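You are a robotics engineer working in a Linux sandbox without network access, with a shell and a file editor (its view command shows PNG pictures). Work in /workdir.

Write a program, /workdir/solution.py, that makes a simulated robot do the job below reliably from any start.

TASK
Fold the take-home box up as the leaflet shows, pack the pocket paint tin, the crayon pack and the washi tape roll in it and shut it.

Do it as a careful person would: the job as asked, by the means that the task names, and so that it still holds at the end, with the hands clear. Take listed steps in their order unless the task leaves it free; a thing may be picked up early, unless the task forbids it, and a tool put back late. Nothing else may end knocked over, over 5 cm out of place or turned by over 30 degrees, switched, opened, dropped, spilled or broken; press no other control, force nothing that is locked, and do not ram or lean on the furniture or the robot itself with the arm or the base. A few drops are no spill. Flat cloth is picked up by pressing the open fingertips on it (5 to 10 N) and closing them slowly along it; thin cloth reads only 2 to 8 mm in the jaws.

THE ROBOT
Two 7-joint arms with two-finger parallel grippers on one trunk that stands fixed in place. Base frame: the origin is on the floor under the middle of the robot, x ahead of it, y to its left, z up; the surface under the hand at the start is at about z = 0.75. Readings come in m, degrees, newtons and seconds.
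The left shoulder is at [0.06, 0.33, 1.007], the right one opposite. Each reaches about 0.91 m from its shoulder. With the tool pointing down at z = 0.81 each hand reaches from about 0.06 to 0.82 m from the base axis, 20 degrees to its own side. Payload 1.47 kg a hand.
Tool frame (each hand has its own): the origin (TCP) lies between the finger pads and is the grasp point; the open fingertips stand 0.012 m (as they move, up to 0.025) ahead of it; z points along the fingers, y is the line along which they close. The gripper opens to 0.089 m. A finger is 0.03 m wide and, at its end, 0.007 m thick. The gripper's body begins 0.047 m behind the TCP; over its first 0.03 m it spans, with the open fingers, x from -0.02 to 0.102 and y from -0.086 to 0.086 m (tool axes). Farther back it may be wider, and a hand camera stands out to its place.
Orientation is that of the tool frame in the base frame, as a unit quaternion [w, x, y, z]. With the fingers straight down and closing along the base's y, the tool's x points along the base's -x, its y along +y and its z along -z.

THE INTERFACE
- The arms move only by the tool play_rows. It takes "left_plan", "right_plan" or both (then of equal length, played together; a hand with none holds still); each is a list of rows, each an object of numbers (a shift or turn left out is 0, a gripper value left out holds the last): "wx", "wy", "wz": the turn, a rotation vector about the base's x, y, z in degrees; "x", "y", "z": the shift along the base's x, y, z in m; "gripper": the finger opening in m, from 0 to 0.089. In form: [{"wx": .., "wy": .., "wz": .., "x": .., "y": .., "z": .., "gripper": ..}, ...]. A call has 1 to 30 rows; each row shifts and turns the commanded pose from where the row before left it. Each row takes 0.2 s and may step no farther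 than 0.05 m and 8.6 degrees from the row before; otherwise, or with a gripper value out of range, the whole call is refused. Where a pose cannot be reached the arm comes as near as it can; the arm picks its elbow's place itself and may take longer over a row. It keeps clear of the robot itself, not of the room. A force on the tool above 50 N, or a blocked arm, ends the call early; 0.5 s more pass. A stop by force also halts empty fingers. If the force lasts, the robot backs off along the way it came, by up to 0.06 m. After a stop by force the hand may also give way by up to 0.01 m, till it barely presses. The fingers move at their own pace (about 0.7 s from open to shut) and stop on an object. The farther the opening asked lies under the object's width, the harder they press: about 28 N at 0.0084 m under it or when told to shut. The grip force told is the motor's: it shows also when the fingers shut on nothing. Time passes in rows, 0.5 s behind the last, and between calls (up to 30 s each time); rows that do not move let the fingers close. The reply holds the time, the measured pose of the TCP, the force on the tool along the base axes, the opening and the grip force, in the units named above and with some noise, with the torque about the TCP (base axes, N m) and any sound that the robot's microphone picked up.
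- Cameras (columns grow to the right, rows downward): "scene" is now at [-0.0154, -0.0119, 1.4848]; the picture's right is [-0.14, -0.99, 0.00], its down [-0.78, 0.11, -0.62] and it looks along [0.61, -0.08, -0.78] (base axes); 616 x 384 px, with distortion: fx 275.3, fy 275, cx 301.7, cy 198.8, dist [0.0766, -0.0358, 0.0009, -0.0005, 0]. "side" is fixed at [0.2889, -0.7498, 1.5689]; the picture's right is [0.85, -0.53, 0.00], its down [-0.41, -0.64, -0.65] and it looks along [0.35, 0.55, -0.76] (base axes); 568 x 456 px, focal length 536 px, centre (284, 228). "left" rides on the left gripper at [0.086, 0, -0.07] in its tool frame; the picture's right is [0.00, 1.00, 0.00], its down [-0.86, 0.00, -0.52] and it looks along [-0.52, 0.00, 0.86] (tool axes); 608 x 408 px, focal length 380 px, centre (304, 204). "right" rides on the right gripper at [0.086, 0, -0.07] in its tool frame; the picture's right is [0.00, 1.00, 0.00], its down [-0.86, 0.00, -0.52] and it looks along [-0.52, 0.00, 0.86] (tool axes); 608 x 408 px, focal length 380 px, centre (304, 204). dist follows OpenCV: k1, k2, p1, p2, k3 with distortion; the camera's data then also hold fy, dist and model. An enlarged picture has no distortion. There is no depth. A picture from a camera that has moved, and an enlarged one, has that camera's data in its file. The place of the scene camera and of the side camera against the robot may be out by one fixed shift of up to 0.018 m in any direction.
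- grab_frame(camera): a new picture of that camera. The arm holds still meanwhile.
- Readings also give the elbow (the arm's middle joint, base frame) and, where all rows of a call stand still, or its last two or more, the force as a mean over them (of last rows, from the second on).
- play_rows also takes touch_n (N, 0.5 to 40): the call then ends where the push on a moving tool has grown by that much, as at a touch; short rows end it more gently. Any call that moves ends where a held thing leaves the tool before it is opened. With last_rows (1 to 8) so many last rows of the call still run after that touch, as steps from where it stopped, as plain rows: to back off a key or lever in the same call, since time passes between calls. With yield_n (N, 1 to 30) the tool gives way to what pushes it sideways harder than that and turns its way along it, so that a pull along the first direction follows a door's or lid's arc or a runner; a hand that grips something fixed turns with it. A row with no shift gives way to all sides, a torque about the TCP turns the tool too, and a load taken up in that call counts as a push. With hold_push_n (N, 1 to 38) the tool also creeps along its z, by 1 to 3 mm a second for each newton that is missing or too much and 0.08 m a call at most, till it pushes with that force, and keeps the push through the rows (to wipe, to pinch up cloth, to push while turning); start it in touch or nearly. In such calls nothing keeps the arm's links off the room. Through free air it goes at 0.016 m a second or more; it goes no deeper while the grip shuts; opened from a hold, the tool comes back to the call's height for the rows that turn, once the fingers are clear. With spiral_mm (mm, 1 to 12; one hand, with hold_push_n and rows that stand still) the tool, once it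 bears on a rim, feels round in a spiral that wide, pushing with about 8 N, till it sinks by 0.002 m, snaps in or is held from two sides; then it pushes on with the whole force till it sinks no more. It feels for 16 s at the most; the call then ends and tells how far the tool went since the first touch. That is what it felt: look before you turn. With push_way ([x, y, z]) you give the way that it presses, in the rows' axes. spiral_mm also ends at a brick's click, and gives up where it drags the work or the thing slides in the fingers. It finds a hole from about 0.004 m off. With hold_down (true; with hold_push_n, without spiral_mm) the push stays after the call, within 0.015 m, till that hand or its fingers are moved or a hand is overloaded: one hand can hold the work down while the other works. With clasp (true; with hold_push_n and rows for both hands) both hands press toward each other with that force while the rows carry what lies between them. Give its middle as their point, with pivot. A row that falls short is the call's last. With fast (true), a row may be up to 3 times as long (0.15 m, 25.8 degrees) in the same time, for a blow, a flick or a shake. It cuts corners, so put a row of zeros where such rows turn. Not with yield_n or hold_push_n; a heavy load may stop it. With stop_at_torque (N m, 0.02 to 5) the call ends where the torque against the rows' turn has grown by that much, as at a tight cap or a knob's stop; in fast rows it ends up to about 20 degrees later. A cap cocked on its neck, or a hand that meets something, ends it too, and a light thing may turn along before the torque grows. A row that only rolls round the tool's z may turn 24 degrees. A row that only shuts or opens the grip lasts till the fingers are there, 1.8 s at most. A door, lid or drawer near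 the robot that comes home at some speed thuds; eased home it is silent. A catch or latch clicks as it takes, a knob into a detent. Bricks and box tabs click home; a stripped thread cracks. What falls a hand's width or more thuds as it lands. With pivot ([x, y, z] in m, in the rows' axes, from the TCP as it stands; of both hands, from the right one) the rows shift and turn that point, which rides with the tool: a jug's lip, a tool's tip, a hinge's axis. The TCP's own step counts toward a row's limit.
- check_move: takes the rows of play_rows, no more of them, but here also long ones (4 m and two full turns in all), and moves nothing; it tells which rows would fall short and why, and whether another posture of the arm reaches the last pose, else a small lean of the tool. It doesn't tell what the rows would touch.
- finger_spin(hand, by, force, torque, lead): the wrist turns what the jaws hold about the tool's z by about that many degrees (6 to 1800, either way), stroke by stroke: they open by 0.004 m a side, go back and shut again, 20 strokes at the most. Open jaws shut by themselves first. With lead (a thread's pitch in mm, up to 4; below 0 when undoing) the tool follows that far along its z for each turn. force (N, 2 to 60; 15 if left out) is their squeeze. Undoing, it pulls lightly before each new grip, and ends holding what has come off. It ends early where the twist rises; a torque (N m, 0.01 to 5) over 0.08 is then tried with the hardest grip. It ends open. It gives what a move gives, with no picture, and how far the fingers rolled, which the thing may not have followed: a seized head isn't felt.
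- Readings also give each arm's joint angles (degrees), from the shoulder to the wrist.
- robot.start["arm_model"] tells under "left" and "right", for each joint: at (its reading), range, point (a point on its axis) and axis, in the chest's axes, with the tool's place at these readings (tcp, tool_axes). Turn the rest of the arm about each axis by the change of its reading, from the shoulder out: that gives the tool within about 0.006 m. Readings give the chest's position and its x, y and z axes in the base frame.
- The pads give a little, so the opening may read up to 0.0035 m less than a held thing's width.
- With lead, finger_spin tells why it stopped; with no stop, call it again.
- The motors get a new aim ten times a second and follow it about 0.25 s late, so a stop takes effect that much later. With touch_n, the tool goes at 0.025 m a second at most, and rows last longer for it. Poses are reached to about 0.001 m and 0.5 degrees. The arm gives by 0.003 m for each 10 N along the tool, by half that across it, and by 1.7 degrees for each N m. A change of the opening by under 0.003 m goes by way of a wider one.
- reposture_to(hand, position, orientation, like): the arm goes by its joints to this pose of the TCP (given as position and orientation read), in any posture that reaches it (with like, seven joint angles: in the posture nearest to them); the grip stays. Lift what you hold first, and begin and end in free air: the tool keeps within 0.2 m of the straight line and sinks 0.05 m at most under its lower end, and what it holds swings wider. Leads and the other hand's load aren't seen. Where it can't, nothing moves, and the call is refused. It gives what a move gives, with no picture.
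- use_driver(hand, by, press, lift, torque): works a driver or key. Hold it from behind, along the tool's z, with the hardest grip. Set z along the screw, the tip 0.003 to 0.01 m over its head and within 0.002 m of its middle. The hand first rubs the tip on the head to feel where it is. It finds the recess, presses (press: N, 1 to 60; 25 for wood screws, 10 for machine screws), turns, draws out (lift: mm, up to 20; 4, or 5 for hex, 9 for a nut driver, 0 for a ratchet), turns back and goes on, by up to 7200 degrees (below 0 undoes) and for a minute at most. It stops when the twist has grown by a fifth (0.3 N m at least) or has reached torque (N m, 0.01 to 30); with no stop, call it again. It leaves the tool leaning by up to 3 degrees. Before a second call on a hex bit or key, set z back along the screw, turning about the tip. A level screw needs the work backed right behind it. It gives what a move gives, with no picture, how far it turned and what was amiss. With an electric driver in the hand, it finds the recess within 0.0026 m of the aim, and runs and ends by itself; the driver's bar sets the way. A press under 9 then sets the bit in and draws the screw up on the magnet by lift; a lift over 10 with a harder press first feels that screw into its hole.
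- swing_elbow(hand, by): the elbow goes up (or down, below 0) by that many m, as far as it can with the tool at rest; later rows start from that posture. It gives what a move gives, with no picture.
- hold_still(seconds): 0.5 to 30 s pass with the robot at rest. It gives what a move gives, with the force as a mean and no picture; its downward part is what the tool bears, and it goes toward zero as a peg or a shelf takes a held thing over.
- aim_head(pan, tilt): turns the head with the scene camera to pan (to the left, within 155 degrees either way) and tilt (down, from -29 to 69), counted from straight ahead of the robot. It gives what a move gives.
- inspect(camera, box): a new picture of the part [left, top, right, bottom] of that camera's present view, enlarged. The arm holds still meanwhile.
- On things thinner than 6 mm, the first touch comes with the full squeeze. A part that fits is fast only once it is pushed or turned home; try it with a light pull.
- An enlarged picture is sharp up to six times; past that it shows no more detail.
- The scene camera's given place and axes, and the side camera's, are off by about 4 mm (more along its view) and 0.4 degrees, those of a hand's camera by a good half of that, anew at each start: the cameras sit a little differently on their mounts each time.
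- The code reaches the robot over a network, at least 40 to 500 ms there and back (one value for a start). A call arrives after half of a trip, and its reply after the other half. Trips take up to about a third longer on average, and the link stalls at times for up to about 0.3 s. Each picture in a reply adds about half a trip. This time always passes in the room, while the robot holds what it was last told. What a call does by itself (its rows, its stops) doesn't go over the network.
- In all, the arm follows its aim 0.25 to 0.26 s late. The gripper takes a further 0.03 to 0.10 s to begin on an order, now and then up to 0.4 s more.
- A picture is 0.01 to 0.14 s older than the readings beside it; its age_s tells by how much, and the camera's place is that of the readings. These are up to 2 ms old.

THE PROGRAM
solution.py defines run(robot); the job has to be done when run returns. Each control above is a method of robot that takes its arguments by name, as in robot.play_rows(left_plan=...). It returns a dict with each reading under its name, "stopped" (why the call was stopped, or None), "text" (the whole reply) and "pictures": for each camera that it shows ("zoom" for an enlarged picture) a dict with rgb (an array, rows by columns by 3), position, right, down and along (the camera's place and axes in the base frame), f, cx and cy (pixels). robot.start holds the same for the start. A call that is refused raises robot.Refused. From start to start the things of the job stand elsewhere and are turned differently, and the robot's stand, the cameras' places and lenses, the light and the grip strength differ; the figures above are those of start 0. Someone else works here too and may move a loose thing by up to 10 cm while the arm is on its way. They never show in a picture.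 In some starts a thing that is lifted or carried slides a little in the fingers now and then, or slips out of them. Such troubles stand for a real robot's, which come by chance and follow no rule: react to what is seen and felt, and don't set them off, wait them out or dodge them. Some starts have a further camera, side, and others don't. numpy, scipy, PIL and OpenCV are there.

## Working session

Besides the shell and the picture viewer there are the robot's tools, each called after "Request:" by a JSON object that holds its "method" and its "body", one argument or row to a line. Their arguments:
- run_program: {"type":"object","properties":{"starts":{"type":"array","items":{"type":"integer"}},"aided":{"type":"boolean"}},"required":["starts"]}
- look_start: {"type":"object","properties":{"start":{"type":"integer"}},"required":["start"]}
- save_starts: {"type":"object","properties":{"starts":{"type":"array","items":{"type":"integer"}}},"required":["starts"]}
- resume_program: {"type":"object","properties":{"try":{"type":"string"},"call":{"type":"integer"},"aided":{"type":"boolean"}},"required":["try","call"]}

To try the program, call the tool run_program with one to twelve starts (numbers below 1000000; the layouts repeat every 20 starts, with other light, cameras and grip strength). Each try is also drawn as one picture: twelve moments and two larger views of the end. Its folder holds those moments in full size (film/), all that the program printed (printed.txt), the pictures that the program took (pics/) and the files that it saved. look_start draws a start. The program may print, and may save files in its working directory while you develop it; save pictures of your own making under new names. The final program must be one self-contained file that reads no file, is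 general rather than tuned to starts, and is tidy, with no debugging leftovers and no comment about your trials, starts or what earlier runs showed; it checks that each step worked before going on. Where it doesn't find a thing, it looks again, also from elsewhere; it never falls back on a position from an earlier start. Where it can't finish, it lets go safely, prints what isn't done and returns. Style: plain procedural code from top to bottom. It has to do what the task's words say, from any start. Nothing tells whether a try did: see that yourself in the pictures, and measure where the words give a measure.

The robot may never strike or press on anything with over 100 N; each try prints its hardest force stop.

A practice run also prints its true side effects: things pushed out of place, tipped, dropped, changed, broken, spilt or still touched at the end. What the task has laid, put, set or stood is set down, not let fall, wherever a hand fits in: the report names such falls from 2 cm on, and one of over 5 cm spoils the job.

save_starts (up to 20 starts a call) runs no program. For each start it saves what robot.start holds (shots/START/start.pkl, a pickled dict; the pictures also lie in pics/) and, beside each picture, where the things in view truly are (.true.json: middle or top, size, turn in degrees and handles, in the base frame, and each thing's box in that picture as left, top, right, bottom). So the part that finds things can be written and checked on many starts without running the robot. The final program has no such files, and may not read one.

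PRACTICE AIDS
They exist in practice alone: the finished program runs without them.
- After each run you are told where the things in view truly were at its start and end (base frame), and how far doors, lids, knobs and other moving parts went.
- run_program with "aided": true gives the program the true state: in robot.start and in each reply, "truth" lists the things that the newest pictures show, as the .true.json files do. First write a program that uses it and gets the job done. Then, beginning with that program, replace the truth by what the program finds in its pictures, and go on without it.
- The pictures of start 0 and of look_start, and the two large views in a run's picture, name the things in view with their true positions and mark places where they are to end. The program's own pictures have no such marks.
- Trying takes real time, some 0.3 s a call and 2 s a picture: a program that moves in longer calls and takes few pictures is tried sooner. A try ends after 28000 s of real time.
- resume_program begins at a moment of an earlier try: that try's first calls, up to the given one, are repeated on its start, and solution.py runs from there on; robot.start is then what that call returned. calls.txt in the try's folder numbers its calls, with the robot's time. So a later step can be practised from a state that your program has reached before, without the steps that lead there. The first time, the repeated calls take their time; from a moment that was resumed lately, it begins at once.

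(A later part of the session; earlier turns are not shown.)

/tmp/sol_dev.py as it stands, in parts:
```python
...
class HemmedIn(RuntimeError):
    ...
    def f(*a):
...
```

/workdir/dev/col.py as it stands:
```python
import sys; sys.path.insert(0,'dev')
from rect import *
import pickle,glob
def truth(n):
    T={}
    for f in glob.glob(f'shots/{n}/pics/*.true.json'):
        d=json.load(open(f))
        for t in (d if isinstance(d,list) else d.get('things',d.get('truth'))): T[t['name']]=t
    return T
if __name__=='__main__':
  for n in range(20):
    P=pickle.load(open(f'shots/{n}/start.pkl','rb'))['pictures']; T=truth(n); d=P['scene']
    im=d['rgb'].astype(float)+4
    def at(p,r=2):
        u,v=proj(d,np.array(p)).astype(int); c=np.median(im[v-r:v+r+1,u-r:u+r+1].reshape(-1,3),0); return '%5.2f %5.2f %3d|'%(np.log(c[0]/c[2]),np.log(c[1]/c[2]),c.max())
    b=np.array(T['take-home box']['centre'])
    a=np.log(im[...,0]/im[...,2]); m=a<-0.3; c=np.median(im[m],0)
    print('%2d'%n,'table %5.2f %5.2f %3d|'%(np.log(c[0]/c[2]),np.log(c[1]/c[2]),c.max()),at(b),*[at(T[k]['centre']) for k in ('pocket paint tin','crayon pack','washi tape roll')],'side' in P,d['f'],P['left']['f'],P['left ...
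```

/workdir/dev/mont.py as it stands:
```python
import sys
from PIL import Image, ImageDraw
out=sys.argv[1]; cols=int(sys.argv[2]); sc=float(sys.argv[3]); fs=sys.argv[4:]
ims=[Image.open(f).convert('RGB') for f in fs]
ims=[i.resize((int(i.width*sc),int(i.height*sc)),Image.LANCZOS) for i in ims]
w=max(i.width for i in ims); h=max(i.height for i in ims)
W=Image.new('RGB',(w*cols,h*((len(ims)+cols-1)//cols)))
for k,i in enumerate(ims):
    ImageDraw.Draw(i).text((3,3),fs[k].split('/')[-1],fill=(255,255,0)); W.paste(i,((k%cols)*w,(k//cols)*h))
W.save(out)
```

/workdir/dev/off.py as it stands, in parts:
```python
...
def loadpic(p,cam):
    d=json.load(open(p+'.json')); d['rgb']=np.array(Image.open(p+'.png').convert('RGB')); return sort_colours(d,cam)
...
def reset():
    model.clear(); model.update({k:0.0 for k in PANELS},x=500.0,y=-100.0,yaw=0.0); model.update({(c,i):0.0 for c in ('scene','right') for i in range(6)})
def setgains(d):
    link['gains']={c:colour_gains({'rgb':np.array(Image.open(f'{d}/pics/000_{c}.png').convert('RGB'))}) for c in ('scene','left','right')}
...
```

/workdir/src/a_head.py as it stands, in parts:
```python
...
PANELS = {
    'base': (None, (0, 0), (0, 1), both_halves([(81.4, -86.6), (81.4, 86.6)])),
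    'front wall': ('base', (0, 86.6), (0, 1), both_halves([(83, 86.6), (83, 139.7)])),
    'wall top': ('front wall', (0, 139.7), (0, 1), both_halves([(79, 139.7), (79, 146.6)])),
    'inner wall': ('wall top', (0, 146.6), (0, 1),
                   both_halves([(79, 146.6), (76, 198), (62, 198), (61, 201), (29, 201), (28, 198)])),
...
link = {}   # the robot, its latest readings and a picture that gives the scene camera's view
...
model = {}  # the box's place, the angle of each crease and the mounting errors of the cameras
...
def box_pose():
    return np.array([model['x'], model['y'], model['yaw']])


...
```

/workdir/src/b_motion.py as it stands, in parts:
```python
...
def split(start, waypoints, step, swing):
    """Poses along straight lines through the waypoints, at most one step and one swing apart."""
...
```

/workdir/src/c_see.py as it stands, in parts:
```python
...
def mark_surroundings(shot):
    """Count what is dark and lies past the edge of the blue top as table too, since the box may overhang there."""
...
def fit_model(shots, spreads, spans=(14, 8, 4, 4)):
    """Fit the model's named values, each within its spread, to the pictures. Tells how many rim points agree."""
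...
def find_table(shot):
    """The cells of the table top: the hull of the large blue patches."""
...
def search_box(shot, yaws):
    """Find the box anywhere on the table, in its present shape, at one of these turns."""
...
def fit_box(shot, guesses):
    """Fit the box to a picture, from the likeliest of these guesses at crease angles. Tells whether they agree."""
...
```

View /workdir/pics/m.png

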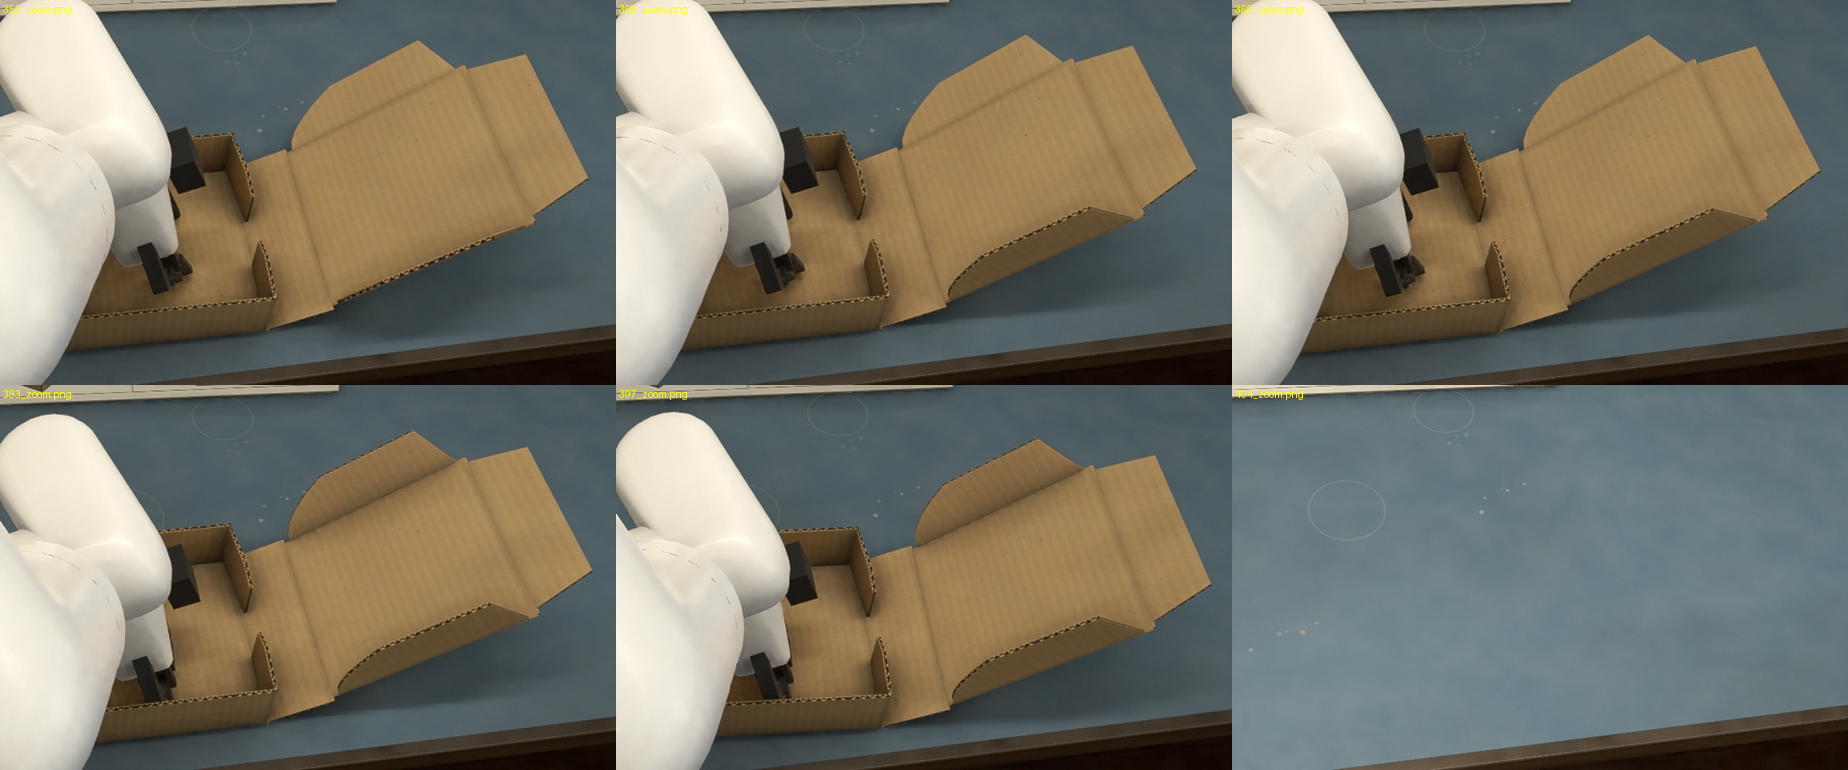

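```bash
cd /workdir && ls runs/106_start621/pics/*.png | head -14 | tr '\n' ' '; cat > dev/mkstate.py <<'EOF'
exec(open('dev/off.py').read())
r='runs/106_start621'; reset(); setgains(r)
P=lambda pat,cam:[loadpic(f[:-4],cam) for f in sorted(glob.glob(f'{r}/pics/*_{pat}.png')) if not f.split('/')[-1].startswith('000')][:4]
sc=P('scene','scene'); link['scene']=sc[0]; link['table']=find_table(sc[0]); search_box(sc[0],range(-60,61,3)); print(fit_model([sc[0]], {'x': 30, 'y': 30, 'yaw': 5}, (4, 4, 3)),box_pose())
shots=P('right','right')[:3]; scene=mark_surroundings(loadpic(sorted(glob.glob(f'{r}/pics/*_zoom.png'))[0][:-4],'scene'))
fit_model(shots, {'x': 30, 'y': 30, 'yaw': 2}, (50, 30, 16, 10)); fit_model([scene], {('scene', i): 15 for i in range(3)}, (30, 16, 8))
spreads = {'x': 10, 'y': 10, 'yaw': 1}; spreads.update({('right', i): 2.0 if i < 3 else 0.25 for i in range(6)}); spreads.update({('scene', i): 15.0 if i < 3 else 0.4 for i in range(6)})
print(fit_model([scene, *shots], spreads, (10, 6, 4, 3)),box_pose())
model.update({k:90. for k in PANELS if k!='base'}); model.update({'back wall':27,'lid':9,'flap':0,'far wing':0,'near wing':88,'near back ear':86,'far back ear':84,'x':430,'y':-130,'yaw':0})
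for n in (368,369,383,397):
    sh=mark_surroundings(loadpic(f'{r}/pics/{n}_zoom','scene')); ok=fit_box(sh,[{'far wing':a} for a in (*range(0, 60, 10), *range(59, 96, 4))] if n>380 else [{}])
    print(n,ok,box_pose(),{k:round(model[k]) for k in ('back wall','lid','far wing','near wing')})
    if n==368: pickle.dump(dict(model=dict(model),link=dict(work=np.array([430.,-130,0]),sides=(-1,1),gains=link['gains']),n=324,t=559.9),open(f'{r}/state10_324.pkl','wb'))
EOF
python dev/mkstate.py && python dev/build.py dev first=10 last=10 v=1 retries=1 from=106_start621
```

```text
runs/106_start621/pics/000_left.png runs/106_start621/pics/000_right.png runs/106_start621/pics/000_scene.png runs/106_start621/pics/000_side.png runs/106_start621/pics/012_scene.png runs/106_start621/pics/015_right.png runs/106_start621/pics/019_right.png runs/106_start621/pics/023_right.png runs/106_start621/pics/029_zoom.png runs/106_start621/pics/030_scene.png runs/106_start621/pics/031_zoom.png runs/106_start621/pics/032_zoom.png runs/106_start621/pics/033_scene.png runs/106_start621/pics/037_left.png 197 [ 463.97 -197.57  -39.01]
704 [ 471.86 -177.62  -38.8 ]
368 True [ 430.26 -128.52   -1.  ] {'back wall': 28, 'lid': 11, 'far wing': 0, 'near wing': 88}
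369 True [ 430.31 -128.68   -0.99] {'back wall': 27, 'lid': 12, 'far wing': 0, 'near wing': 88}
383 True [ 427.65 -126.66   -0.5 ] {'back wall': 27, 'lid': 7, 'far wing': 69, 'near wing': 88}
397 True [ 423.02 -129.42   -4.59] {'back wall': 29, 'lid': 10, 'far wing': 71, 'near wing': 87}
resume 106_start621 call 324
```

Request:
{"method": "resume_program", "body": {
  "try": "106_start621",
  "call": 324,
  "aided": true
}}

```text
start 621: the program ran to its end; ended at 628 s after 50 calls; force stops 0; side effects: kit box right dust is still touched; picture: runs/107_start621/film.png
truly, at the start (base frame, m): take-home box middle [0.473, -0.179, 0.751], turned 141.0 degrees; pocket paint tin middle [0.453, 0.156, 0.759], turned -111.0 degrees; take-home box inside top [0.472, -0.18, 0.753], turned 141.0 degrees; crayon pack middle [0.603, 0.113, 0.759], turned -110.0 degrees; washi tape roll middle [0.384, 0.069, 0.759], turned -89.0 degrees; take-home box right front ear middle [0.459, -0.024, 0.751], turned to -0.0 degrees (shut 90.0, open 0.0); take-home box back wall middle [0.402, -0.267, 0.751], turned to -0.0 degrees (shut 90.0, open 0.0); take-home box right back ear middle [0.318, -0.199, 0.751], turned to 0.0 degrees (shut 90.0, open 0.0); take-home box inner wall middle [0.581, -0.045, 0.751], turned to -0.0 degrees (shut 90.0, open 0.0); take-home box right side middle [0.389, -0.111, 0.751], turned to -0.0 degrees (shut 90.0, open 0.0); take-home box wall top middle [0.563, -0.068, 0.751], turned to -0.0 degrees (shut 90.0, open 0.0); take-home box front wall middle [0.544, -0.091, 0.751], turned to -0.0 degrees (shut 90.0, open 0.0); take-home box left back ear middle [0.486, -0.334, 0.751], turned to 0.0 degrees (shut 90.0, open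 0.0); take-home box left side middle [0.557, -0.247, 0.751], turned to -0.0 degrees (shut 90.0, open 0.0); take-home box lid middle [0.334, -0.351, 0.751], turned to -0.0 degrees (shut 90.0, open 0.0); take-home box right lid wing middle [0.256, -0.293, 0.751], turned to 0.0 degrees (shut 90.0, open 0.0)
truly, at the end (base frame, m): take-home box middle [0.305, 0.363, 0.753], turned 135.0 degrees; pocket paint tin middle [0.451, 0.192, 0.759], turned -111.0 degrees; take-home box inside top [0.303, 0.362, 0.755], turned 135.0 degrees; crayon pack middle [0.603, 0.113, 0.759], turned -110.0 degrees; washi tape roll middle [0.346, 0.149, 0.759], turned -90.0 degrees; take-home box wall top middle [0.36, 0.422, 0.811], turned to 84.9 degrees (shut 90.0, open 0.0); take-home box inner wall middle [0.359, 0.42, 0.785], turned to 94.3 degrees (shut 90.0, open 0.0); take-home box front wall middle [0.364, 0.425, 0.785], turned to 89.5 degrees (shut 90.0, open 0.0); take-home box right front ear middle [0.324, 0.459, 0.783], turned to 89.6 degrees (shut 90.0, open 0.0); take-home box left front ear middle [0.399, 0.385, 0.787], turned to 89.6 degrees (shut 90.0, open 0.0); take-home box right side middle [0.245, 0.421, 0.777], turned to 88.9 degrees (shut 90.0, open 0.0); take-home box left side middle [0.361, 0.305, 0.783], turned to 88.9 degrees (shut 90.0, open 0.0); take-home box right back ear middle [0.206, 0.339, 0.774], turned to 86.3 degrees (shut 90.0, open 0.0); take-home box left back ear middle [0.28, 0.264, 0.778], turned to 82.9 degrees (shut 90.0, open 0.0); take-home box back wall middle [0.226, 0.285, 0.759], turned to 26.2 degrees (shut 90.0, open 0.0); take-home box right lid wing middle [0.112, 0.283, 0.833], turned to 89.4 degrees (shut 90.0, open 0.0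)
truly, parts that move: take-home box right front ear turns from 90 (shut) to 0 (open) degrees: -0 at the start, -56 to 155.3 on the way, 89.6 at the end; take-home box back wall turns from 90 (shut) to 0 (open) degrees: -0 at the start, -0 to 42.7 on the way, 26.2 at the end; take-home box right back ear turns from 90 (shut) to 0 (open) degrees: 0 at the start, -56 to 164.6 on the way, 86.3 at the end; take-home box inner wall turns from 90 (shut) to 0 (open) degrees: -0 at the start, -0.1 to 108.5 on the way, 94.3 at the end; take-home box right side turns from 90 (shut) to 0 (open) degrees: -0 at the start, -0 to 154.7 on the way, 88.9 at the end; take-home box wall top turns from 90 (shut) to 0 (open) degrees: -0 at the start, -0 to 119.6 on the way, 84.9 at the end; take-home box front wall turns from 90 (shut) to 0 (open) degrees: -0 at the start, -0.1 to 90.6 on the way, 89.5 at the end; take-home box left back ear turns from 90 (shut) to 0 (open) degrees: 0 at the start, -65 to 162.7 on the way, 82.9 at the end
#10 fold the far wing @325 t=560
  L326 (430,-129,-1.0) e(-0.7,2.5,-0.2) A=90/90 B=90/94 C=90/85 sF=91/90 sN=88/90 efF=90/90 efN=90/90 ebF=85/84 ebN=89/87 bk=27/26 lid=12/14 wN=88
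  L339 (428,-127,-0.4) e(-1.0,2.4,-0.2) lid=7/10 wF=68
  L352 (421,-130,-5.7) e(-1.5,2.3,-0.1) lid=11 wF=82
Could not fold the far wing: the far wing does not stand square.
  >> 356 the left upper arm leant on something, up to 10 N
  >> 356 heard: thud
  L362 (834,-102,-35.9) e(702.3,-66.2,8.9) B=90/85 C=90/94 ebN=87/86 wF=95 wN=87/89
Could not fold the far wing: the box does not look as it should.
  L366 (847,-84,-41.2) e(703.4,21.0,3.6) sN=91/89 bk=25/26 wF=50
Could not fold the far wing: the box does not look as it should.
  L370 (845,-84,-38.2) e(702.2,-16.2,6.6) wF=59
Could not fold the far wing: the box does not look as it should.
  L374 (846,-85,-38.2) e(703.2,-15.9,6.5) wF=50
Could not fold the far wing: the box does not look as it should.
Not done: fold the far wing.
```

```bash
cd /workdir && cp dev/final_v3.py solution.py && sed -n 1,34p runs/107_start621/trace.txt | sed 's/_run_code\.//; s/\.  */ /g; s/\.\]/]/g; s/  */ /g' | cut -c1-290
```

```text
327 t565 fold_wing.approach:257 R[ 97 -217.2 95.5] F[-0 0 -0] g70.5/0 L[ 2.3 -21.1 5.2] F[-0 -1 29] g63.2/12 A=90 B=94 C=85 sF=90 sN=90 efF=90 efN=90 ebF=84 ebN=87 bk=26
328 t566 fold_wing:1254 R[ 96.9 -217.8 94.8] F[-0 -0 1] g4.6/1 L[ 2.4 -21.1 5.2] F[ 1 -1 29] g63.2/12
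329 t567 fold_wing.grip:204 R[ 97 -217.7 94.9] F[-1 0 -0] g4.6/2 L[ 2.4 -21.1 5.2] F[ 0 -1 28] g63.2/13
330 t574 fold_wing:1256 R[ 68.1 -173.5 138.1] F[ 3 -1 0] g4.6/17 L[ 2.9 -22.1 4 ] F[ 3 -4 28] g63.2/12 ebF=86 bk=38 lid=21 wF=114
331 t575 fold_wing:1256 R[ 62.9 -176.5 137.1] F[ 4 -2 3] g6.2/18 L[ 3 -22.5 3.6] F[ 3 -4 29] g63.2/12 wF=128
332 t579 fold_wing:1258 R[ 84.3 -206.2 112.4] F[ 1 -3 2] g2.8/16 L[ -1.2 -17 -19.1] F[ 3 -1 12] g66.4/6 idle left [-88 -46 132 107 74 43 88]->[-90 -48 133 107 76 44 88] bk=31 lid=8 wF=72
333 t580 fold_wing:1259 R[ 84 -205.4 112.3] F[-0 -0 -0] g29.7/0 L[ -1.2 -17 -19.2] F[ 2 -0 11] g66.4/5 ebF=84 bk=25 wF=65
334 t581 fold_wing:1260 R[ 102.2 -212.5 184.9] F[0 1 0] g29.7/0 L[ -1.4 -17 -19.4] F[ 3 -1 10] g66.4/6
335 t582 rise.settle:215 R[ 102.2 -212.5 185.3] F[ 0 0 -1] g29.7/0 L[ -1.4 -17 -19.4] F[ 3 -2 11] g66.4/6
336 t584 fold_wing.stow:238 R[ -94.2 -371.1 265.6] F[-1 -1 -0] g29.7/0 L[ -1.5 -17.1 -20 ] F[ 2 -1 9] g66.9/6
337 t586 stow.grip:204 R[ -94.3 -371.1 266 ] F[-0 0 -0] g0.1/19 L[ -1.6 -17.1 -20 ] F[ 1 -0 10] g66.9/5
338 t587 fold_wing.stow:244 R[ -94.1 -373.3 265 ] F[ 0 -1 -0] g0.1/20 L[ -1.6 -17.1 -20 ] F[ 2 -1 10] g66.9/5
340 t590 fold_wing.approach:257 R[ 120.4 -222.5 153.4] F[ 0 -0 -0] g37.9/0 L[ 0.7 -18.7 -20.2] F[ 2 1 10] g67.3/5
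341 t592 fold_wing:1267 R[ 96.2 -221.2 84.4] F[ 0 0 -1] g37.9/0 L[ 0.2 -18.7 -20.5] F[ 2 -1 9] g67.3/5 wF=67
342 t594 fold_wing:1268 R[ 96.3 -178.1 128.7] F[ 1 -0 -0] g37.9/0 L[ -0.2 -18.8 -20.7] F[ 1 -1 8] g67.6/4 ebF=86 bk=41 lid=16 wF=70
343 t598 fold_wing:1269 R[ 55.5 -171.2 130.1] F[ 2 0 -0] g36.5/2 L[ -2.8 -20 -21.7] F[-3 -2 10] g68.1/4 lid=18 wF=121
344 t599 fold_wing:1270 R[ 55.1 -180.4 123 ] F[ 1 -2 1] g14.7/7 L[ -2.7 -19.9 -21.9] F[-2 -0 9] g68.1/4 bk=42 wF=150
345 t600 fold_wing.grip:204 R[ 55.2 -180.1 123.1] F[ 1 -3 1] g14.7/7 L[ -2.7 -19.9 -21.9] F[-2 -2 9] g68.1/4
346 t601 fold_wing:1272 R[ 54.1 -158.7 141.1] F[-1 -0 0] g70.7/0 L[ -2.7 -19.7 -22 ] F[-2 -2 9] g68.4/4 wF=80
347 t604 fold_wing:1273 R[ 106.5 -276.4 175.4] F[-0 0 -1] g70.0/0 L[ -2.4 -19.5 -21.9] F[-2 -1 9] g68.4/4 ebF=84 bk=25
348 t605 rise.settle:215 R[ 106.6 -276.3 175.5] F[-0 0 -0] g70.0/0 L[ -2.3 -19.5 -21.9] F[-2 -1 8] g68.4/4
349 t608 fold_wing.stow:238 R[ -92.9 -374.5 271.2] F[-1 0 0] g70.0/0 L[ -2.4 -19.3 -21.6] F[-2 -1 9] g68.4/4
350 t609 stow.grip:204 R[ -93.1 -374 264.3] F[-0 1 -0] g0.0/18 L[ -2.3 -19.3 -21.6] F[-2 -1 9] g68.4/4
351 t610 fold_wing.stow:244 R[ -94.9 -373.6 265.7] F[-0 -0 -0] g0.0/18 L[ -2.3 -19.3 -21.6] F[-2 -0 8] g68.4/4
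353 t611 let_go.grip:204 L[ 5.3 -13.3 -18.4] F[-0 -2 6] g86.1/0
354 t613 stow.rise:223 L[ 4.6 -11.8 115.5] F[ 0 -0 -1] g86.1/0
355 t614 rise.settle:215 L[ 4.8 -12.1 115.4] F[ 0 -0 -0] g86.1/0
356 t619 let_go.stow:238 L[-147.4 549 280.1] F[ 0 -0 -1] g88.6/0heard: thud B=85 C=94 wN=89
357 t620 stow.grip:204 L[-147.4 549 268.1] F[-0 -0 -1] g0.2/19
358 t621 let_go.stow:244 L[-145.9 547.5 265.9] F[-0 -0 1] g0.2/19
```

```bash
cd /workdir; ls; cmp solution.py dev/final_v3.py && echo same; wc -l solution.py src/*.py; ls -d */ | head -50
```

```text
dev
pics
runs
shots
solution.py
src
start0
same
  1398 solution.py
   110 src/a_head.py
   199 src/b_motion.py
   322 src/c_see.py
   129 src/d_survey.py
   168 src/e_items.py
   235 src/f_fold.py
   182 src/g_lid.py
    53 src/z_run.py
  2796 total
dev/
pics/
runs/
shots/
src/
start0/
```

```bash
cd /workdir; cat src/a_head.py src/b_motion.py
```

```text
"""Fold the take-home box, pack the paint tin, the crayons and the tape roll in it, and shut it.

Lengths are in mm and angles in degrees. Box coordinates start on the table under the middle of
the box's base: x points away from the robot, y toward the front wall, z up. Creased card springs
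back by nearly half, so every crease is bent well past the angle at which it is to rest.
"""
import re
from contextlib import suppress

import cv2
import numpy as np
from scipy.ndimage import map_coordinates
from scipy.spatial.transform import Rotation

TABLE = 750.0
DOWN = np.diag([-1.0, 1.0, -1.0])
SHOULDER = {'left': np.array([60.0, 330.0, 1007.0]), 'right': np.array([60.0, -330.0, 1007.0])}
STOW = {'left': np.array([330.0, 430.0, 1040.0]), 'right': np.array([330.0, -500.0, 1040.0])}
STOW_YAW = {'left': 140.0, 'right': -140.0}
JOINT_STIFFNESS = np.array([550.0, 780.0, 1200.0, 2000.0, 260.0, 220.0, 70.0])
SIDE = {-1: 'near', 1: 'far'}
END = {-1: 'back', 1: 'front'}


def both_halves(points):
    return points + [(-x, y) for x, y in reversed(points)]


# Each panel of the flat blank: the panel it hangs on, a point of its crease, the way it extends, its outline.
PANELS = {
    'base': (None, (0, 0), (0, 1), both_halves([(81.4, -86.6), (81.4, 86.6)])),
    'front wall': ('base', (0, 86.6), (0, 1), both_halves([(83, 86.6), (83, 139.7)])),
    'wall top': ('front wall', (0, 139.7), (0, 1), both_halves([(79, 139.7), (79, 146.6)])),
    'inner wall': ('wall top', (0, 146.6), (0, 1),
                   both_halves([(79, 146.6), (76, 198), (62, 198), (61, 201), (29, 201), (28, 198)])),
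    'back wall': ('base', (0, -86.6), (0, -1), both_halves([(81.4, -86.6), (81.4, -139.4)])),
    'lid': ('back wall', (0, -139.4), (0, -1), both_halves([(77, -139.4), (77, -302.5)])),
    'flap': ('lid', (0, -302.5), (0, -1), both_halves([(72, -302.5), (61, -347)])),
}
for s in SIDE:
    PANELS[f'{SIDE[s]} side'] = ('base', (s * 81.4, 0), (s, 0), [
        (s * x, y) for x, y in ((81.4, -83.3), (134.8, -83.3), (134.8, 83.3), (81.4, 83.3))])
    PANELS[f'{SIDE[s]} wing'] = ('lid', (s * 77, 0), (s, 0), [
        (s * x, y) for x, y in ((77, -146), (83, -147), (93, -153), (101, -162), (110, -176), (122, -195),
                                (122, -278), (77, -296))])
    for e in END:
        PANELS[f'{SIDE[s]} {END[e]} ear'] = (f'{SIDE[s]} side', (0, e * 83.3), (0, e), [
            (s * x, e * y) for x, y in ((85, 83.3), (133, 83.3), (133, 123), (123, 143), (85, 143))])

# Each item: length, width, height, and its place in the box.
ITEMS = {
    'paint tin': (80, 50, 18, (-30, -32)),
    'crayon pack': (90, 42, 18, (32, -27)),
    'tape roll': (46, 46, 19, (-18, 42)),
}

link = {}   # the robot, its latest readings and a picture that gives the scene camera's view
aim = {}    # the commanded pose of each hand
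model = {}  # the box's place, the angle of each crease and the mounting errors of the cameras


# ---------------------------------------------------------------- geometry

def sin(angle):
    return np.sin(np.radians(angle))


def cos(angle):
    return np.cos(np.radians(angle))


def turn(axis, angle):
    return Rotation.from_rotvec(np.array(axis, float) * angle, degrees=True).as_matrix()


def rx(angle):
    return turn((1, 0, 0), angle)


def ry(angle):
    return turn((0, 1, 0), angle)


def rz(angle):
    return turn((0, 0, 1), angle)


def box_pose():
    return np.array([model['x'], model['y'], model['yaw']])


def from_box(point):
    return np.array([model['x'], model['y'], TABLE]) + np.asarray(point, float) @ rz(model['yaw']).T


def to_box(point):
    return (point - np.array([model['x'], model['y'], TABLE])) @ rz(model['yaw'])


def panel_frames(state):
    """The turn and shift that take each panel's flat outline to its place in the base frame."""
    frames = {'base': (rz(state['yaw']), np.array([state['x'], state['y'], TABLE + 1.5]))}
    for name, (parent, crease, way, _) in PANELS.items():
        if parent:
            rotation, shift = frames[parent]
            fold, pivot = turn((way[1], -way[0], 0), state[name]), np.array([*crease, 0.0])
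            frames[name] = (rotation @ fold, shift + rotation @ (pivot - fold @ pivot))
    return frames


# ---------------------------------------------------------------- moving the arms

class OutOfReach(RuntimeError):
    pass


def call(control, **arguments):
    reply = getattr(link['robot'], control)(**arguments)
    if 'left_position' in reply:
        link['now'] = reply
    return reply


def pose(hand):
    w, x, y, z = link['now'][hand + '_orientation']
    return np.array(link['now'][hand + '_position']) * 1000, Rotation.from_quat([x, y, z, w]).as_matrix()


def opening(hand):
    return link['now'][hand + '_grip_width'] * 1000


def force(hand):
    """The force on the tool in box axes."""
    return np.array(link['now'][hand + '_contact_force']) @ rz(model['yaw'])


def finger_length(gap):
    """How far the fingertips stand ahead of the TCP at this opening."""
    return np.sqrt(55.0 ** 2 - (gap / 2 - 8.985) ** 2) - 30.04


def tips(point, rotation, gap=0.0, edge=0.0):
    """The waypoint that puts the fingertips at a point of the box; edge moves that spot along the tool's x."""
    rotation = rz(model['yaw']) @ rotation
    return from_box(point) - rotation @ [edge, 0, finger_length(gap)], rotation, gap


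def tips_now(hand):
    position, rotation = pose(hand)
    return to_box(position + rotation[:, 2] * finger_length(opening(hand)))


def split(start, waypoints, step, swing):
    """Poses along straight lines through the waypoints, at most one step and one swing apart."""
    position, rotation = start
    poses = []
    for goal, goal_rotation, gap in waypoints:
        change = Rotation.from_matrix(goal_rotation @ rotation.T).as_rotvec(degrees=True)
        count = max(1, int(np.ceil(max(np.linalg.norm(goal - position) / step, np.linalg.norm(change) / swing))))
        poses += [(position + (goal - position) * i / count, turn(change, i / count) @ rotation, gap)
                  for i in range(1, count + 1)]
        position, rotation = goal, goal_rotation
    return poses


def move(hand, waypoints, step=40, swing=8, **options):
    """Move through waypoints (position, rotation, opening). Tells whether a touch ended the move early."""
    poses = split(aim[hand], waypoints, step, swing)
    while poses:
        poses = split(aim[hand], poses[:1], 45, 8.3) + poses[1:]
        position, rotation = aim[hand]
        rows = []
        for goal, goal_rotation, gap in poses[:30]:
            change = Rotation.from_matrix(goal_rotation @ rotation.T).as_rotvec(degrees=True)
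            rows.append(dict(zip(('x', 'y', 'z', 'wx', 'wy', 'wz'), map(float, [*(goal - position) / 1000, *change]))))
            # The gripper makes a change of under 3 mm by way of a wider opening, so such changes are left out.
            if gap is not None and abs(gap - link.get(hand + ' gap', np.inf)) >= 3:
                rows[-1]['gripper'] = float(gap) / 1000
                link[hand + ' gap'] = gap
            position, rotation = goal, goal_rotation
        reply = call('play_rows', **{hand + '_plan': rows}, **options)
        stopped = reply['stopped'] or ''
        if not stopped and 'out of reach' not in reply['text']:
            aim[hand], poses = (position, rotation), poses[30:]
            continue
        link[hand + ' gap'] = np.inf
        aim.update({name: pose(name) for name in aim})
        if 'as much as was asked' in stopped:
            return True
        if 'held thing left' in stopped:
            poses = poses[int(re.search(r'row (\d+)', stopped)[1]) - 1:]
        elif stopped:
            raise RuntimeError(f'the {hand} hand was {stopped}')
        else:
            short = re.search(r'row (\d+):.*short by ([\d.]+) m and ([\d.]+) degrees', reply['text'])
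            if not short or float(short[2]) > 0.012 or float(short[3]) > 4:
                raise OutOfReach(f'the {hand} hand cannot reach there')
            poses = poses[int(short[1]):]
    return False


def grip(hand, gap):
    call('play_rows', **{hand + '_plan': [{'gripper': gap / 1000}]})
    link[hand + ' gap'] = gap


def shifted(hand, shift, gap=None):
    """The waypoint that lies by a shift in base axes from the commanded pose."""
    return aim[hand][0] + shift, aim[hand][1], gap


def settle(hand):
    """Let the hand come to rest in free air and count further moves from where it truly is."""
    call('play_rows', **{hand + '_plan': [{'x': 0.0}] * 2})
    aim[hand] = pose(hand)


def rise(hand, height):
    """Raise the fingertips to this height over the table; this also ends a hold."""
    aim[hand] = pose(hand)
    if tips_now(hand)[2] < height - 5:
        move(hand, [shifted(hand, [0, 0, height - tips_now(hand)[2]])])
    settle(hand)


def halfway(hand, position):
    return np.array([*(position + STOW[hand])[:2] / 2, max(position[2], TABLE + 250)])


def stow(hand):
    """Raise the hand, take it aside and give the arm a plain posture with the wrist in mid range."""
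    rotation = rz(STOW_YAW[hand]) @ DOWN
    if np.linalg.norm(pose(hand)[0] - STOW[hand]) < 10:
        return
    rise(hand, 120)
    with suppress(OutOfReach):
        move(hand, [(halfway(hand, aim[hand][0]), aim[hand][1], None), (STOW[hand], rotation, None)], step=45)
    grip(hand, 0)
    offset = STOW[hand] - SHOULDER[hand]
    bearing = np.degrees(np.arctan2(offset[1], offset[0]))
    sense = -1 if hand == 'left' else 1
    x, y, z, w = Rotation.from_matrix(rotation).as_quat()
    call('reposture_to', hand=hand, position=(STOW[hand] / 1000).tolist(), orientation=[w, x, y, z],
         like=[sense * bearing, -35, 0, 130, 0, 85, sense * (bearing - STOW_YAW[hand]) - 180])
    aim[hand] = pose(hand)


def stow_both():
    for hand in aim:
        stow(hand)


def approach(hand, waypoints):
    """Come in from the stowed place, turning the tool on the first half of the way."""
    position, rotation, gap = waypoints[0]
    move(hand, [(halfway(hand, position), rotation, gap), *waypoints], step=45)


def press(hand, newtons, shift=(0, 0)):
    """Press straight down and keep pressing, with a small shift in box axes."""
    x, y, _ = rz(model['yaw']) @ [*shift, 0] / 3000
    reply = call('play_rows', **{hand + '_plan': [{'x': float(x), 'y': float(y)}] * 3 + [{'x': 0.0}] * 2},
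                 hold_push_n=newtons, push_way=[0, 0, -1], hold_down=True)
    aim[hand] = pose(hand)
    return reply


def brace(hand, newtons, sideways=(0, 0)):
    """Set the holding hand's push, and its sideways force against what the other hand is about to do."""
    for _ in range(4):
        miss = force(hand)[:2] - sideways
        if np.linalg.norm(miss) < 2.5 and abs(force(hand)[2] - newtons) < 4:
            break
        if press(hand, newtons, np.clip(miss * 0.45, -6, 6))['stopped']:
            press(hand, newtons - 4)
            break
    if force(hand)[2] < newtons / 2:
        raise RuntimeError(f'the {hand} hand does not hold the box down')


def hold(hand, y, rotation, newtons, sideways=(0, 0), gap=0.0):
    """Hold the box down by its base, and see where it lies under the hand."""
    if force(hand)[2] < 8 or np.linalg.norm(tips_now(hand)[:2] - [0, y]) > 12:
        slide_box()
        approach(hand, [tips((0, y, 120), rotation, gap), tips((0, y, 12 + gap / 15), rotation, gap)])
        if not move(hand, [tips((0, y, -3), rotation, gap)], touch_n=3):
            raise RuntimeError('the base was not felt')
        press(hand, newtons / 2)
    brace(hand, newtons, sideways)
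    look()
    if np.linalg.norm(tips_now(hand)[:2] - [0, y]) > 16:
        raise RuntimeError('the box was moved')


def compliance(hand):
    """How far the fingertips give way to a force in this posture, in mm per N along the box's axes."""
    arm = link['robot'].start['arm_model'][hand]
    points, axes = np.array(arm['point']), np.array(arm['axis'])
    tip = np.array(arm['tcp']) + 0.024 * np.array(arm['tool_axes'])[2]
    for j, angle in enumerate(link['now'][hand + '_joint angles']):
        rotation = turn(axes[j], angle - arm['at'][j])
        tip = points[j] + rotation @ (tip - points[j])
        points[j + 1:] = points[j] + (points[j + 1:] - points[j]) @ rotation.T
        axes[j + 1:] = axes[j + 1:] @ rotation.T
    levers = (np.cross(axes, tip - points) @ rz(model['yaw'])).T
    return levers / JOINT_STIFFNESS @ levers.T * 1000
```

```bash
cd /workdir; cat src/g_lid.py src/z_run.py
```

```text
# ---------------------------------------------------------------- folding the lid and shutting it

def lid_point(back, lid, along, off=0.0):
    """The (y, z) of a spot along the lid and off its inner face, for these angles of back wall and lid."""
    slope = back + lid
    return (-86.6 - 52.8 * cos(back) - along * cos(slope) + off * sin(slope),
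            1.5 + 52.8 * sin(back) + along * sin(slope) + off * cos(slope))


def slanted(y, z, dip, gap=0.0):
    """The right hand pointing at the box from behind, dipping by an angle, its lower fingertip at (y, z)."""
    return tips((0, y + gap / 2 * sin(dip), z + gap / 2 * cos(dip)), rx(90 - dip) @ rz(180) @ DOWN, gap)


def lid_slope(along=130):
    """The angle at which the lid stands open, as seen from the foot of the back wall."""
    y, z = lid_point(model['back wall'], model['lid'], along)
    return np.degrees(np.arctan2(z - 1.5, -86.6 - y))


def open_lid_shapes():
    return [{'back wall': slope * 0.7, 'lid': slope * 0.3} for slope in range(0, 70, 3)]


def hold_for_lid():
    stow('right')
    hold('left', -20, rx(-20) @ rz(270) @ DOWN, 30, gap=58)


def raise_back():
    """Scoop the lid up, take it by the flap and swing it upright, which creases the foot of the back wall."""
    def at(slope, dip, gap, radius=236):
        return slanted(*lid_point(slope, 0, radius - 52.8, -2), dip, gap)

    link['shapes'] = open_lid_shapes()
    hold_for_lid()
    if lid_slope(205) < 3:
        approach('right', [edge_pose(-90, (0, -1), (0, 0), 356, 90)])
        prise('right', -90, (0, -1), (0, -86.6), 260.4, 12, (*range(1, 7), *range(8, 36, 2)), curl=0.1)
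        move('right', [edge_pose(-90, (0, -1), (0, 0), 359, 116), slanted(-420, 110, 45, 75)], step=15)
        look([{'lid': angle} for angle in range(0, 20, 2)])
        if lid_slope(205) < 3:
            raise RuntimeError('the lid did not come up')
    else:
        approach('right', [slanted(-420, 110, 45, 75)])
    move('right', [slanted(-410, 6, 45, 75)])
    move('right', [slanted(-325, 6, 45, 75), *(at(slope, 45, 75) for slope in (10, 20, 30, 40))], step=20)
    move('right', [at(40, 45, gap) for gap in (55, 35, 15, 4)])
    grip('right', 0)
    if opening('right') < 1.5:
        raise RuntimeError('the flap is not in the fingers')
    move('right', [at(40, 43, 0, 249)], step=4)
    move('right', [at(slope, slope + 1, 0, 251) for slope in (50, 60, 70, 80, 87, 92, 80, 65, 50, 38)], step=20)
    grip('right', 40)
    move('right', [shifted('right', -aim['right'][1][:, 2] * 70)])
    stow('right')
    look(link['shapes'])
    if lid_slope() < 22 or model['back wall'] < 12:
        raise RuntimeError('the back wall fell flat again')


def wing_pose(s, slope, along, out, up, pitch, splay, gap, edge=0.0):
    """The right hand at a wing: its tips along the lid, out from the wing's crease and up from the lid's face.

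    The jaws close at right angles to a wing that stands at pitch; the fingers point down the crease, splayed."""
    down_crease, face = np.array([0, cos(slope), -sin(slope)]), np.array([0, sin(slope), cos(slope)])
    across = cos(pitch) * np.array([s, 0, 0]) + sin(pitch) * face
    z = cos(splay) * down_crease - sin(splay) * across
    x = s * (sin(splay) * down_crease + cos(splay) * across)
    point = np.array([s * (77 + out), -86.6, 1.5]) - along * down_crease + up * face
    return tips(point, np.stack([x, np.cross(z, x), z], 1), gap, -s * edge)


def fold_wing(s):
    """Twist a wing up between the fingers, then pinch it nearly flat onto the lid so that it rests square."""
    name = f'{SIDE[s]} wing'
    link['shapes'] = [{name: angle} for angle in (*range(0, 60, 10), *range(59, 96, 4))]
    hold_for_lid()
    rest = lid_slope()

    def fork(angle, splay, gap, slope=rest, along=161, radius=22, up=0):
        return wing_pose(s, slope, along, radius * cos(angle), radius * sin(angle) + up, angle, splay, gap)

    def jaws(out, up, pitch, splay, gap, slope=rest, along=160):
        return wing_pose(s, slope, along, out - gap / 2 * sin(pitch), up + gap / 2 * cos(pitch), pitch, splay, gap, 15)

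    if model[name] < 55:
        start = model[name]
        approach('right', [fork(start, 12, 70, along=240, radius=32, up=90), fork(start, 12, 70, along=230, radius=32),
                           fork(start, 15, 70)])
        move('right', [fork(start, 15, 5)])
        grip('right', 5)
        move('right', [fork(angle, min(45, 15 + angle / 3), 5, min(50, rest + angle / 2.5))
                       for angle in (15, 30, 45, 60, 75, 90, 105, 118, 130) if angle > start], step=10, swing=5)
        move('right', [fork(110, 45, 5, 45), fork(90, 45, 5, 40), fork(72, 40, 5)], swing=6)
        move('right', [fork(72, 40, 30)])
        move('right', [fork(72, 40, 30, along=210, radius=80)])
        stow('right')
        look(link['shapes'])
        if model[name] < 55:
            raise RuntimeError(f'the {name} did not come up')
    lifted = rest + (15 if s > 0 else 6)
    approach('right', [jaws(35, 110, 20, 10, 38, along=200), jaws(35, 20, 20, 10, 38, along=200)])
    move('right', [jaws(30, -30, -25, 10, 38, along=170), jaws(-3, -25, -25, 10, 38)])
    move('right', [jaws(-3, -2, -25, 12, 38), jaws(-3, -2, -25, 15, 38, lifted)], step=15)
    move('right', [jaws(-12, -2, -5, 22, 35, lifted), jaws(-36, -2, 0, 30, 35, lifted)], step=5, swing=4)
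    move('right', [jaws(-36, -2, 0, 30, 12, lifted)], step=3)
    grip('right', 12)
    move('right', [jaws(-36, -2, 0, 30, gap, lifted) for gap in (30, 50, 70)])
    move('right', [jaws(-36, -2, 0, 30, 70, rest + 3), jaws(12, -6, 0, 20, 70, along=170),
                   jaws(15, -6, 0, 15, 70, along=260)], step=20)
    stow('right')
    look(link['shapes'])
    if model[name] < 83:
        raise RuntimeError(f'the {name} does not stand square')


def fold_flap():
    """Twist the flap in, but only so far that it stays springy: its push on the front wall keeps the lid shut."""
    link['shapes'] = [{'flap': angle} for angle in range(0, 81, 5)]
    hold_for_lid()
    rest, start = lid_slope(163), model['flap']
    lead = model['back wall'] + model['lid'] - rest

    def fork(slope, angle, gap=5, twist=5, radius=22):
        y, z = lid_point(slope, 0, 163.1)
        dip = slope + angle
        return slanted(y - radius * cos(dip) - gap / 2 * sin(dip), z + radius * sin(dip) - gap / 2 * cos(dip),
                       dip + twist, gap)

    start += lead
    approach('right', [fork(rest, start, 70, 0, 90), fork(rest, start, 70, 0)])
    move('right', [fork(rest, start, 5, 0)])
    grip('right', 5)
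    move('right', [fork(rest, start + 15), fork(32, 60), fork(27, 80), fork(22, 100), fork(20, 112)], step=12)
    move('right', [fork(25, 90, twist=0), fork(rest, 62, twist=0)])
    move('right', [fork(rest, 62, 30, 0), fork(rest, 62, 30, 0, 100), slanted(-330, 270, 80, 30)])
    stow('right')
    look(link['shapes'])
    if model['flap'] < 40:
        raise RuntimeError('the flap did not stay bent')


def shut_lid():
    """Push the lid over while the left hand stops the box, tuck the flap in behind the front wall, press it home."""
    def corner(slope):
        y, z = lid_point(slope, 0, 165)
        return slanted(y - 8, z - 30, 80)

    def clamp(ajar, gap=80, least_dip=40):
        """One finger on the lid, which is ajar by an angle, and the other behind the back wall."""
        y, z = lid_point(88, 92 - ajar, 70, -2)
        dip = max(least_dip, np.degrees(np.arcsin(np.clip((y + 89.5) / gap, -1, 1)))) if gap > 70 else least_dip
        return slanted(y - gap * sin(dip), z - gap * cos(dip), dip, gap)

    def pusher(y, z, lean=0):
        return tips((0, y, z), rx(-lean) @ rz(270) @ DOWN, 80, -15)

    link['shapes'] = [{'back wall': back, 'lid': lid} for back in range(20, 91, 10) for lid in range(5, 96, 10)]
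    slide_box()
    approach('left', [pusher(125, 120, 35), pusher(113, 43, 35), pusher(89, 43, 35)])
    first = min(lid_slope(163) - 5, 80)
    approach('right', [slanted(-330, 260, 80), slanted(-330, corner(first)[0][2] - TABLE - 30, 80), corner(first)])
    move('right', [corner(slope) for slope in np.linspace(first, 90, 7)], step=15)
    move('right', [slanted(*lid_point(84, 16, 125, -5), 65), clamp(70, 0, 50),
                   *(clamp(66, gap, 42) for gap in (20, 40, 60, 80))], step=12)
    move('right', [clamp(ajar) for ajar in (60, 52, 45, 38, 30, 22)], step=8)
    model.update({'back wall': 90, 'lid': 67})
    look()
    move('left', [pusher(110, 60, 25), pusher(118, 74)], step=15)
    move('left', [pusher(102, 72), pusher(92, 65), pusher(82, 60), pusher(72, 59)], step=4)
    move('right', [clamp(ajar) for ajar in (17, 12, 9)], step=3)
    move('left', [pusher(95, 62), pusher(95, 110), pusher(35, 110), pusher(35, 85)], step=20)
    move('left', [pusher(35, 56)], step=4, touch_n=12)
    rise('left', 120)
    move('right', [shifted('right', -aim['right'][1][:, 2] * 100)], step=20)
    stow_both()
    look([{'back wall': 88, 'lid': angle, 'flap': 87} for angle in range(92, 30, -4)])
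    if model['back wall'] + model['lid'] < 174:
        raise RuntimeError('the lid did not stay shut')


# ---------------------------------------------------------------- the job

STEPS = [
    ('find the blank', find_blank, ()),
    ('make room', make_room, ()),
    ('fold the first side', fold_side, (0,)),
    ('slide the box within reach', slide_box, ()),
    ('fold the second side', fold_side, (1,)),
    ('fold the back ears', fold_ears, (-1,)),
    ('fold the front ears', fold_ears, (1,)),
    ('fold and lock the front wall', fold_front, ()),
    ('raise the back wall', raise_back, ()),
    ('fold the near wing', fold_wing, (-1,)),
    ('fold the far wing', fold_wing, (1,)),
    ('fold the flap', fold_flap, ()),
    ('pack the items', pack, ()),
    ('shut the lid', shut_lid, ()),
]


def let_go():
    """Open whatever the fingers hold and take both hands clear, the one that holds the box down last."""
    for hand in sorted(aim, key=lambda hand: force(hand)[2]):
        for _ in range(3):
            try:
                if opening(hand) > 1.5 and force(hand)[2] < 12:
                    grip(hand, min(opening(hand) + 30, 89))
                stow(hand)
                break
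            except (RuntimeError, link['robot'].Refused) as trouble:
                print(f'Clearing the {hand} hand: {trouble}.')


def run(robot):
    link.update(robot=robot, now=robot.start, gains={}, packed=set())
    aim.update({hand: pose(hand) for hand in SHOULDER})
    model.update({name: 0.0 for name in PANELS}, x=500.0, y=-100.0, yaw=0.0)
    model.update({(camera, i): 0.0 for camera in ('scene', 'right') for i in range(6)})
    for number, (title, step, arguments) in enumerate(STEPS):
        link['shapes'] = []
        for attempt in range(5):
            try:
                if attempt and link['shapes']:
                    look(link['shapes'])
                step(*arguments)
                break
            except (RuntimeError, robot.Refused) as trouble:
                print(f'Could not {title}: {trouble}.')
                let_go()
        else:
            print('Not done: ' + ', '.join(title for title, _, _ in STEPS[number:]) + '.')
            return
    print('The box is folded, packed and shut.')
```

```bash
cd /workdir; ls runs | tail -30; files=""; for s in 620 621 622 623 624 625 627 638; do d=$(ls -d runs/106_start$s); f=$(ls $d/pics/*zoom.png | tail -4 | head -1); g=$(ls $d/pics/*zoom.png | tail -1); files="$files $f $g"; done; python dev/mont.py /tmp/end106.png 4 0.6 $files; for s in 620 621 622 623 624 625 627 638; do echo == $s; cat runs/106_start$s/printed.txt | head -20; done
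```

```text
101_start506
101_start507
101_start515
101_start518
102_start506
103_start506
104_start506
104_start526
104_start538
105_start508
105_start509
105_start510
105_start511
105_start512
105_start513
105_start514
105_start516
105_start517
105_start519
105_start535
105_start546
106_start620
106_start621
106_start622
106_start623
106_start624
106_start625
106_start627
106_start638
107_start621
== 620
Could not fold the first side: the right hand was stopped in row 9 (left hand): the force on the tool passed its limit at 50 N (the readings are from after the stop); the commanded pose is now the measured one.
The box is folded, packed and shut.
== 621
Could not fold the far wing: the far wing does not stand square.
Could not fold the far wing: the box does not look as it should.
Could not fold the far wing: the box does not look as it should.
Could not fold the far wing: the box does not look as it should.
Could not fold the far wing: the box does not look as it should.
Not done: fold the far wing, fold the flap, pack the items, shut the lid.
== 622
Could not make room: the crayon pack slipped out.
The box is folded, packed and shut.
== 623
Could not make room: the tape roll slipped out.
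The box is folded, packed and shut.
== 624
Could not pack the items: the paint tin is not in the fingers.
The box is folded, packed and shut.
== 625
The box is folded, packed and shut.
== 627
Could not make room: the left hand was stopped in row 10 (left hand): the force on the tool passed its limit at 50 N (the readings are from after the stop); the commanded pose is now the measured one.
The box is folded, packed and shut.
== 638
The box is folded, packed and shut.
```

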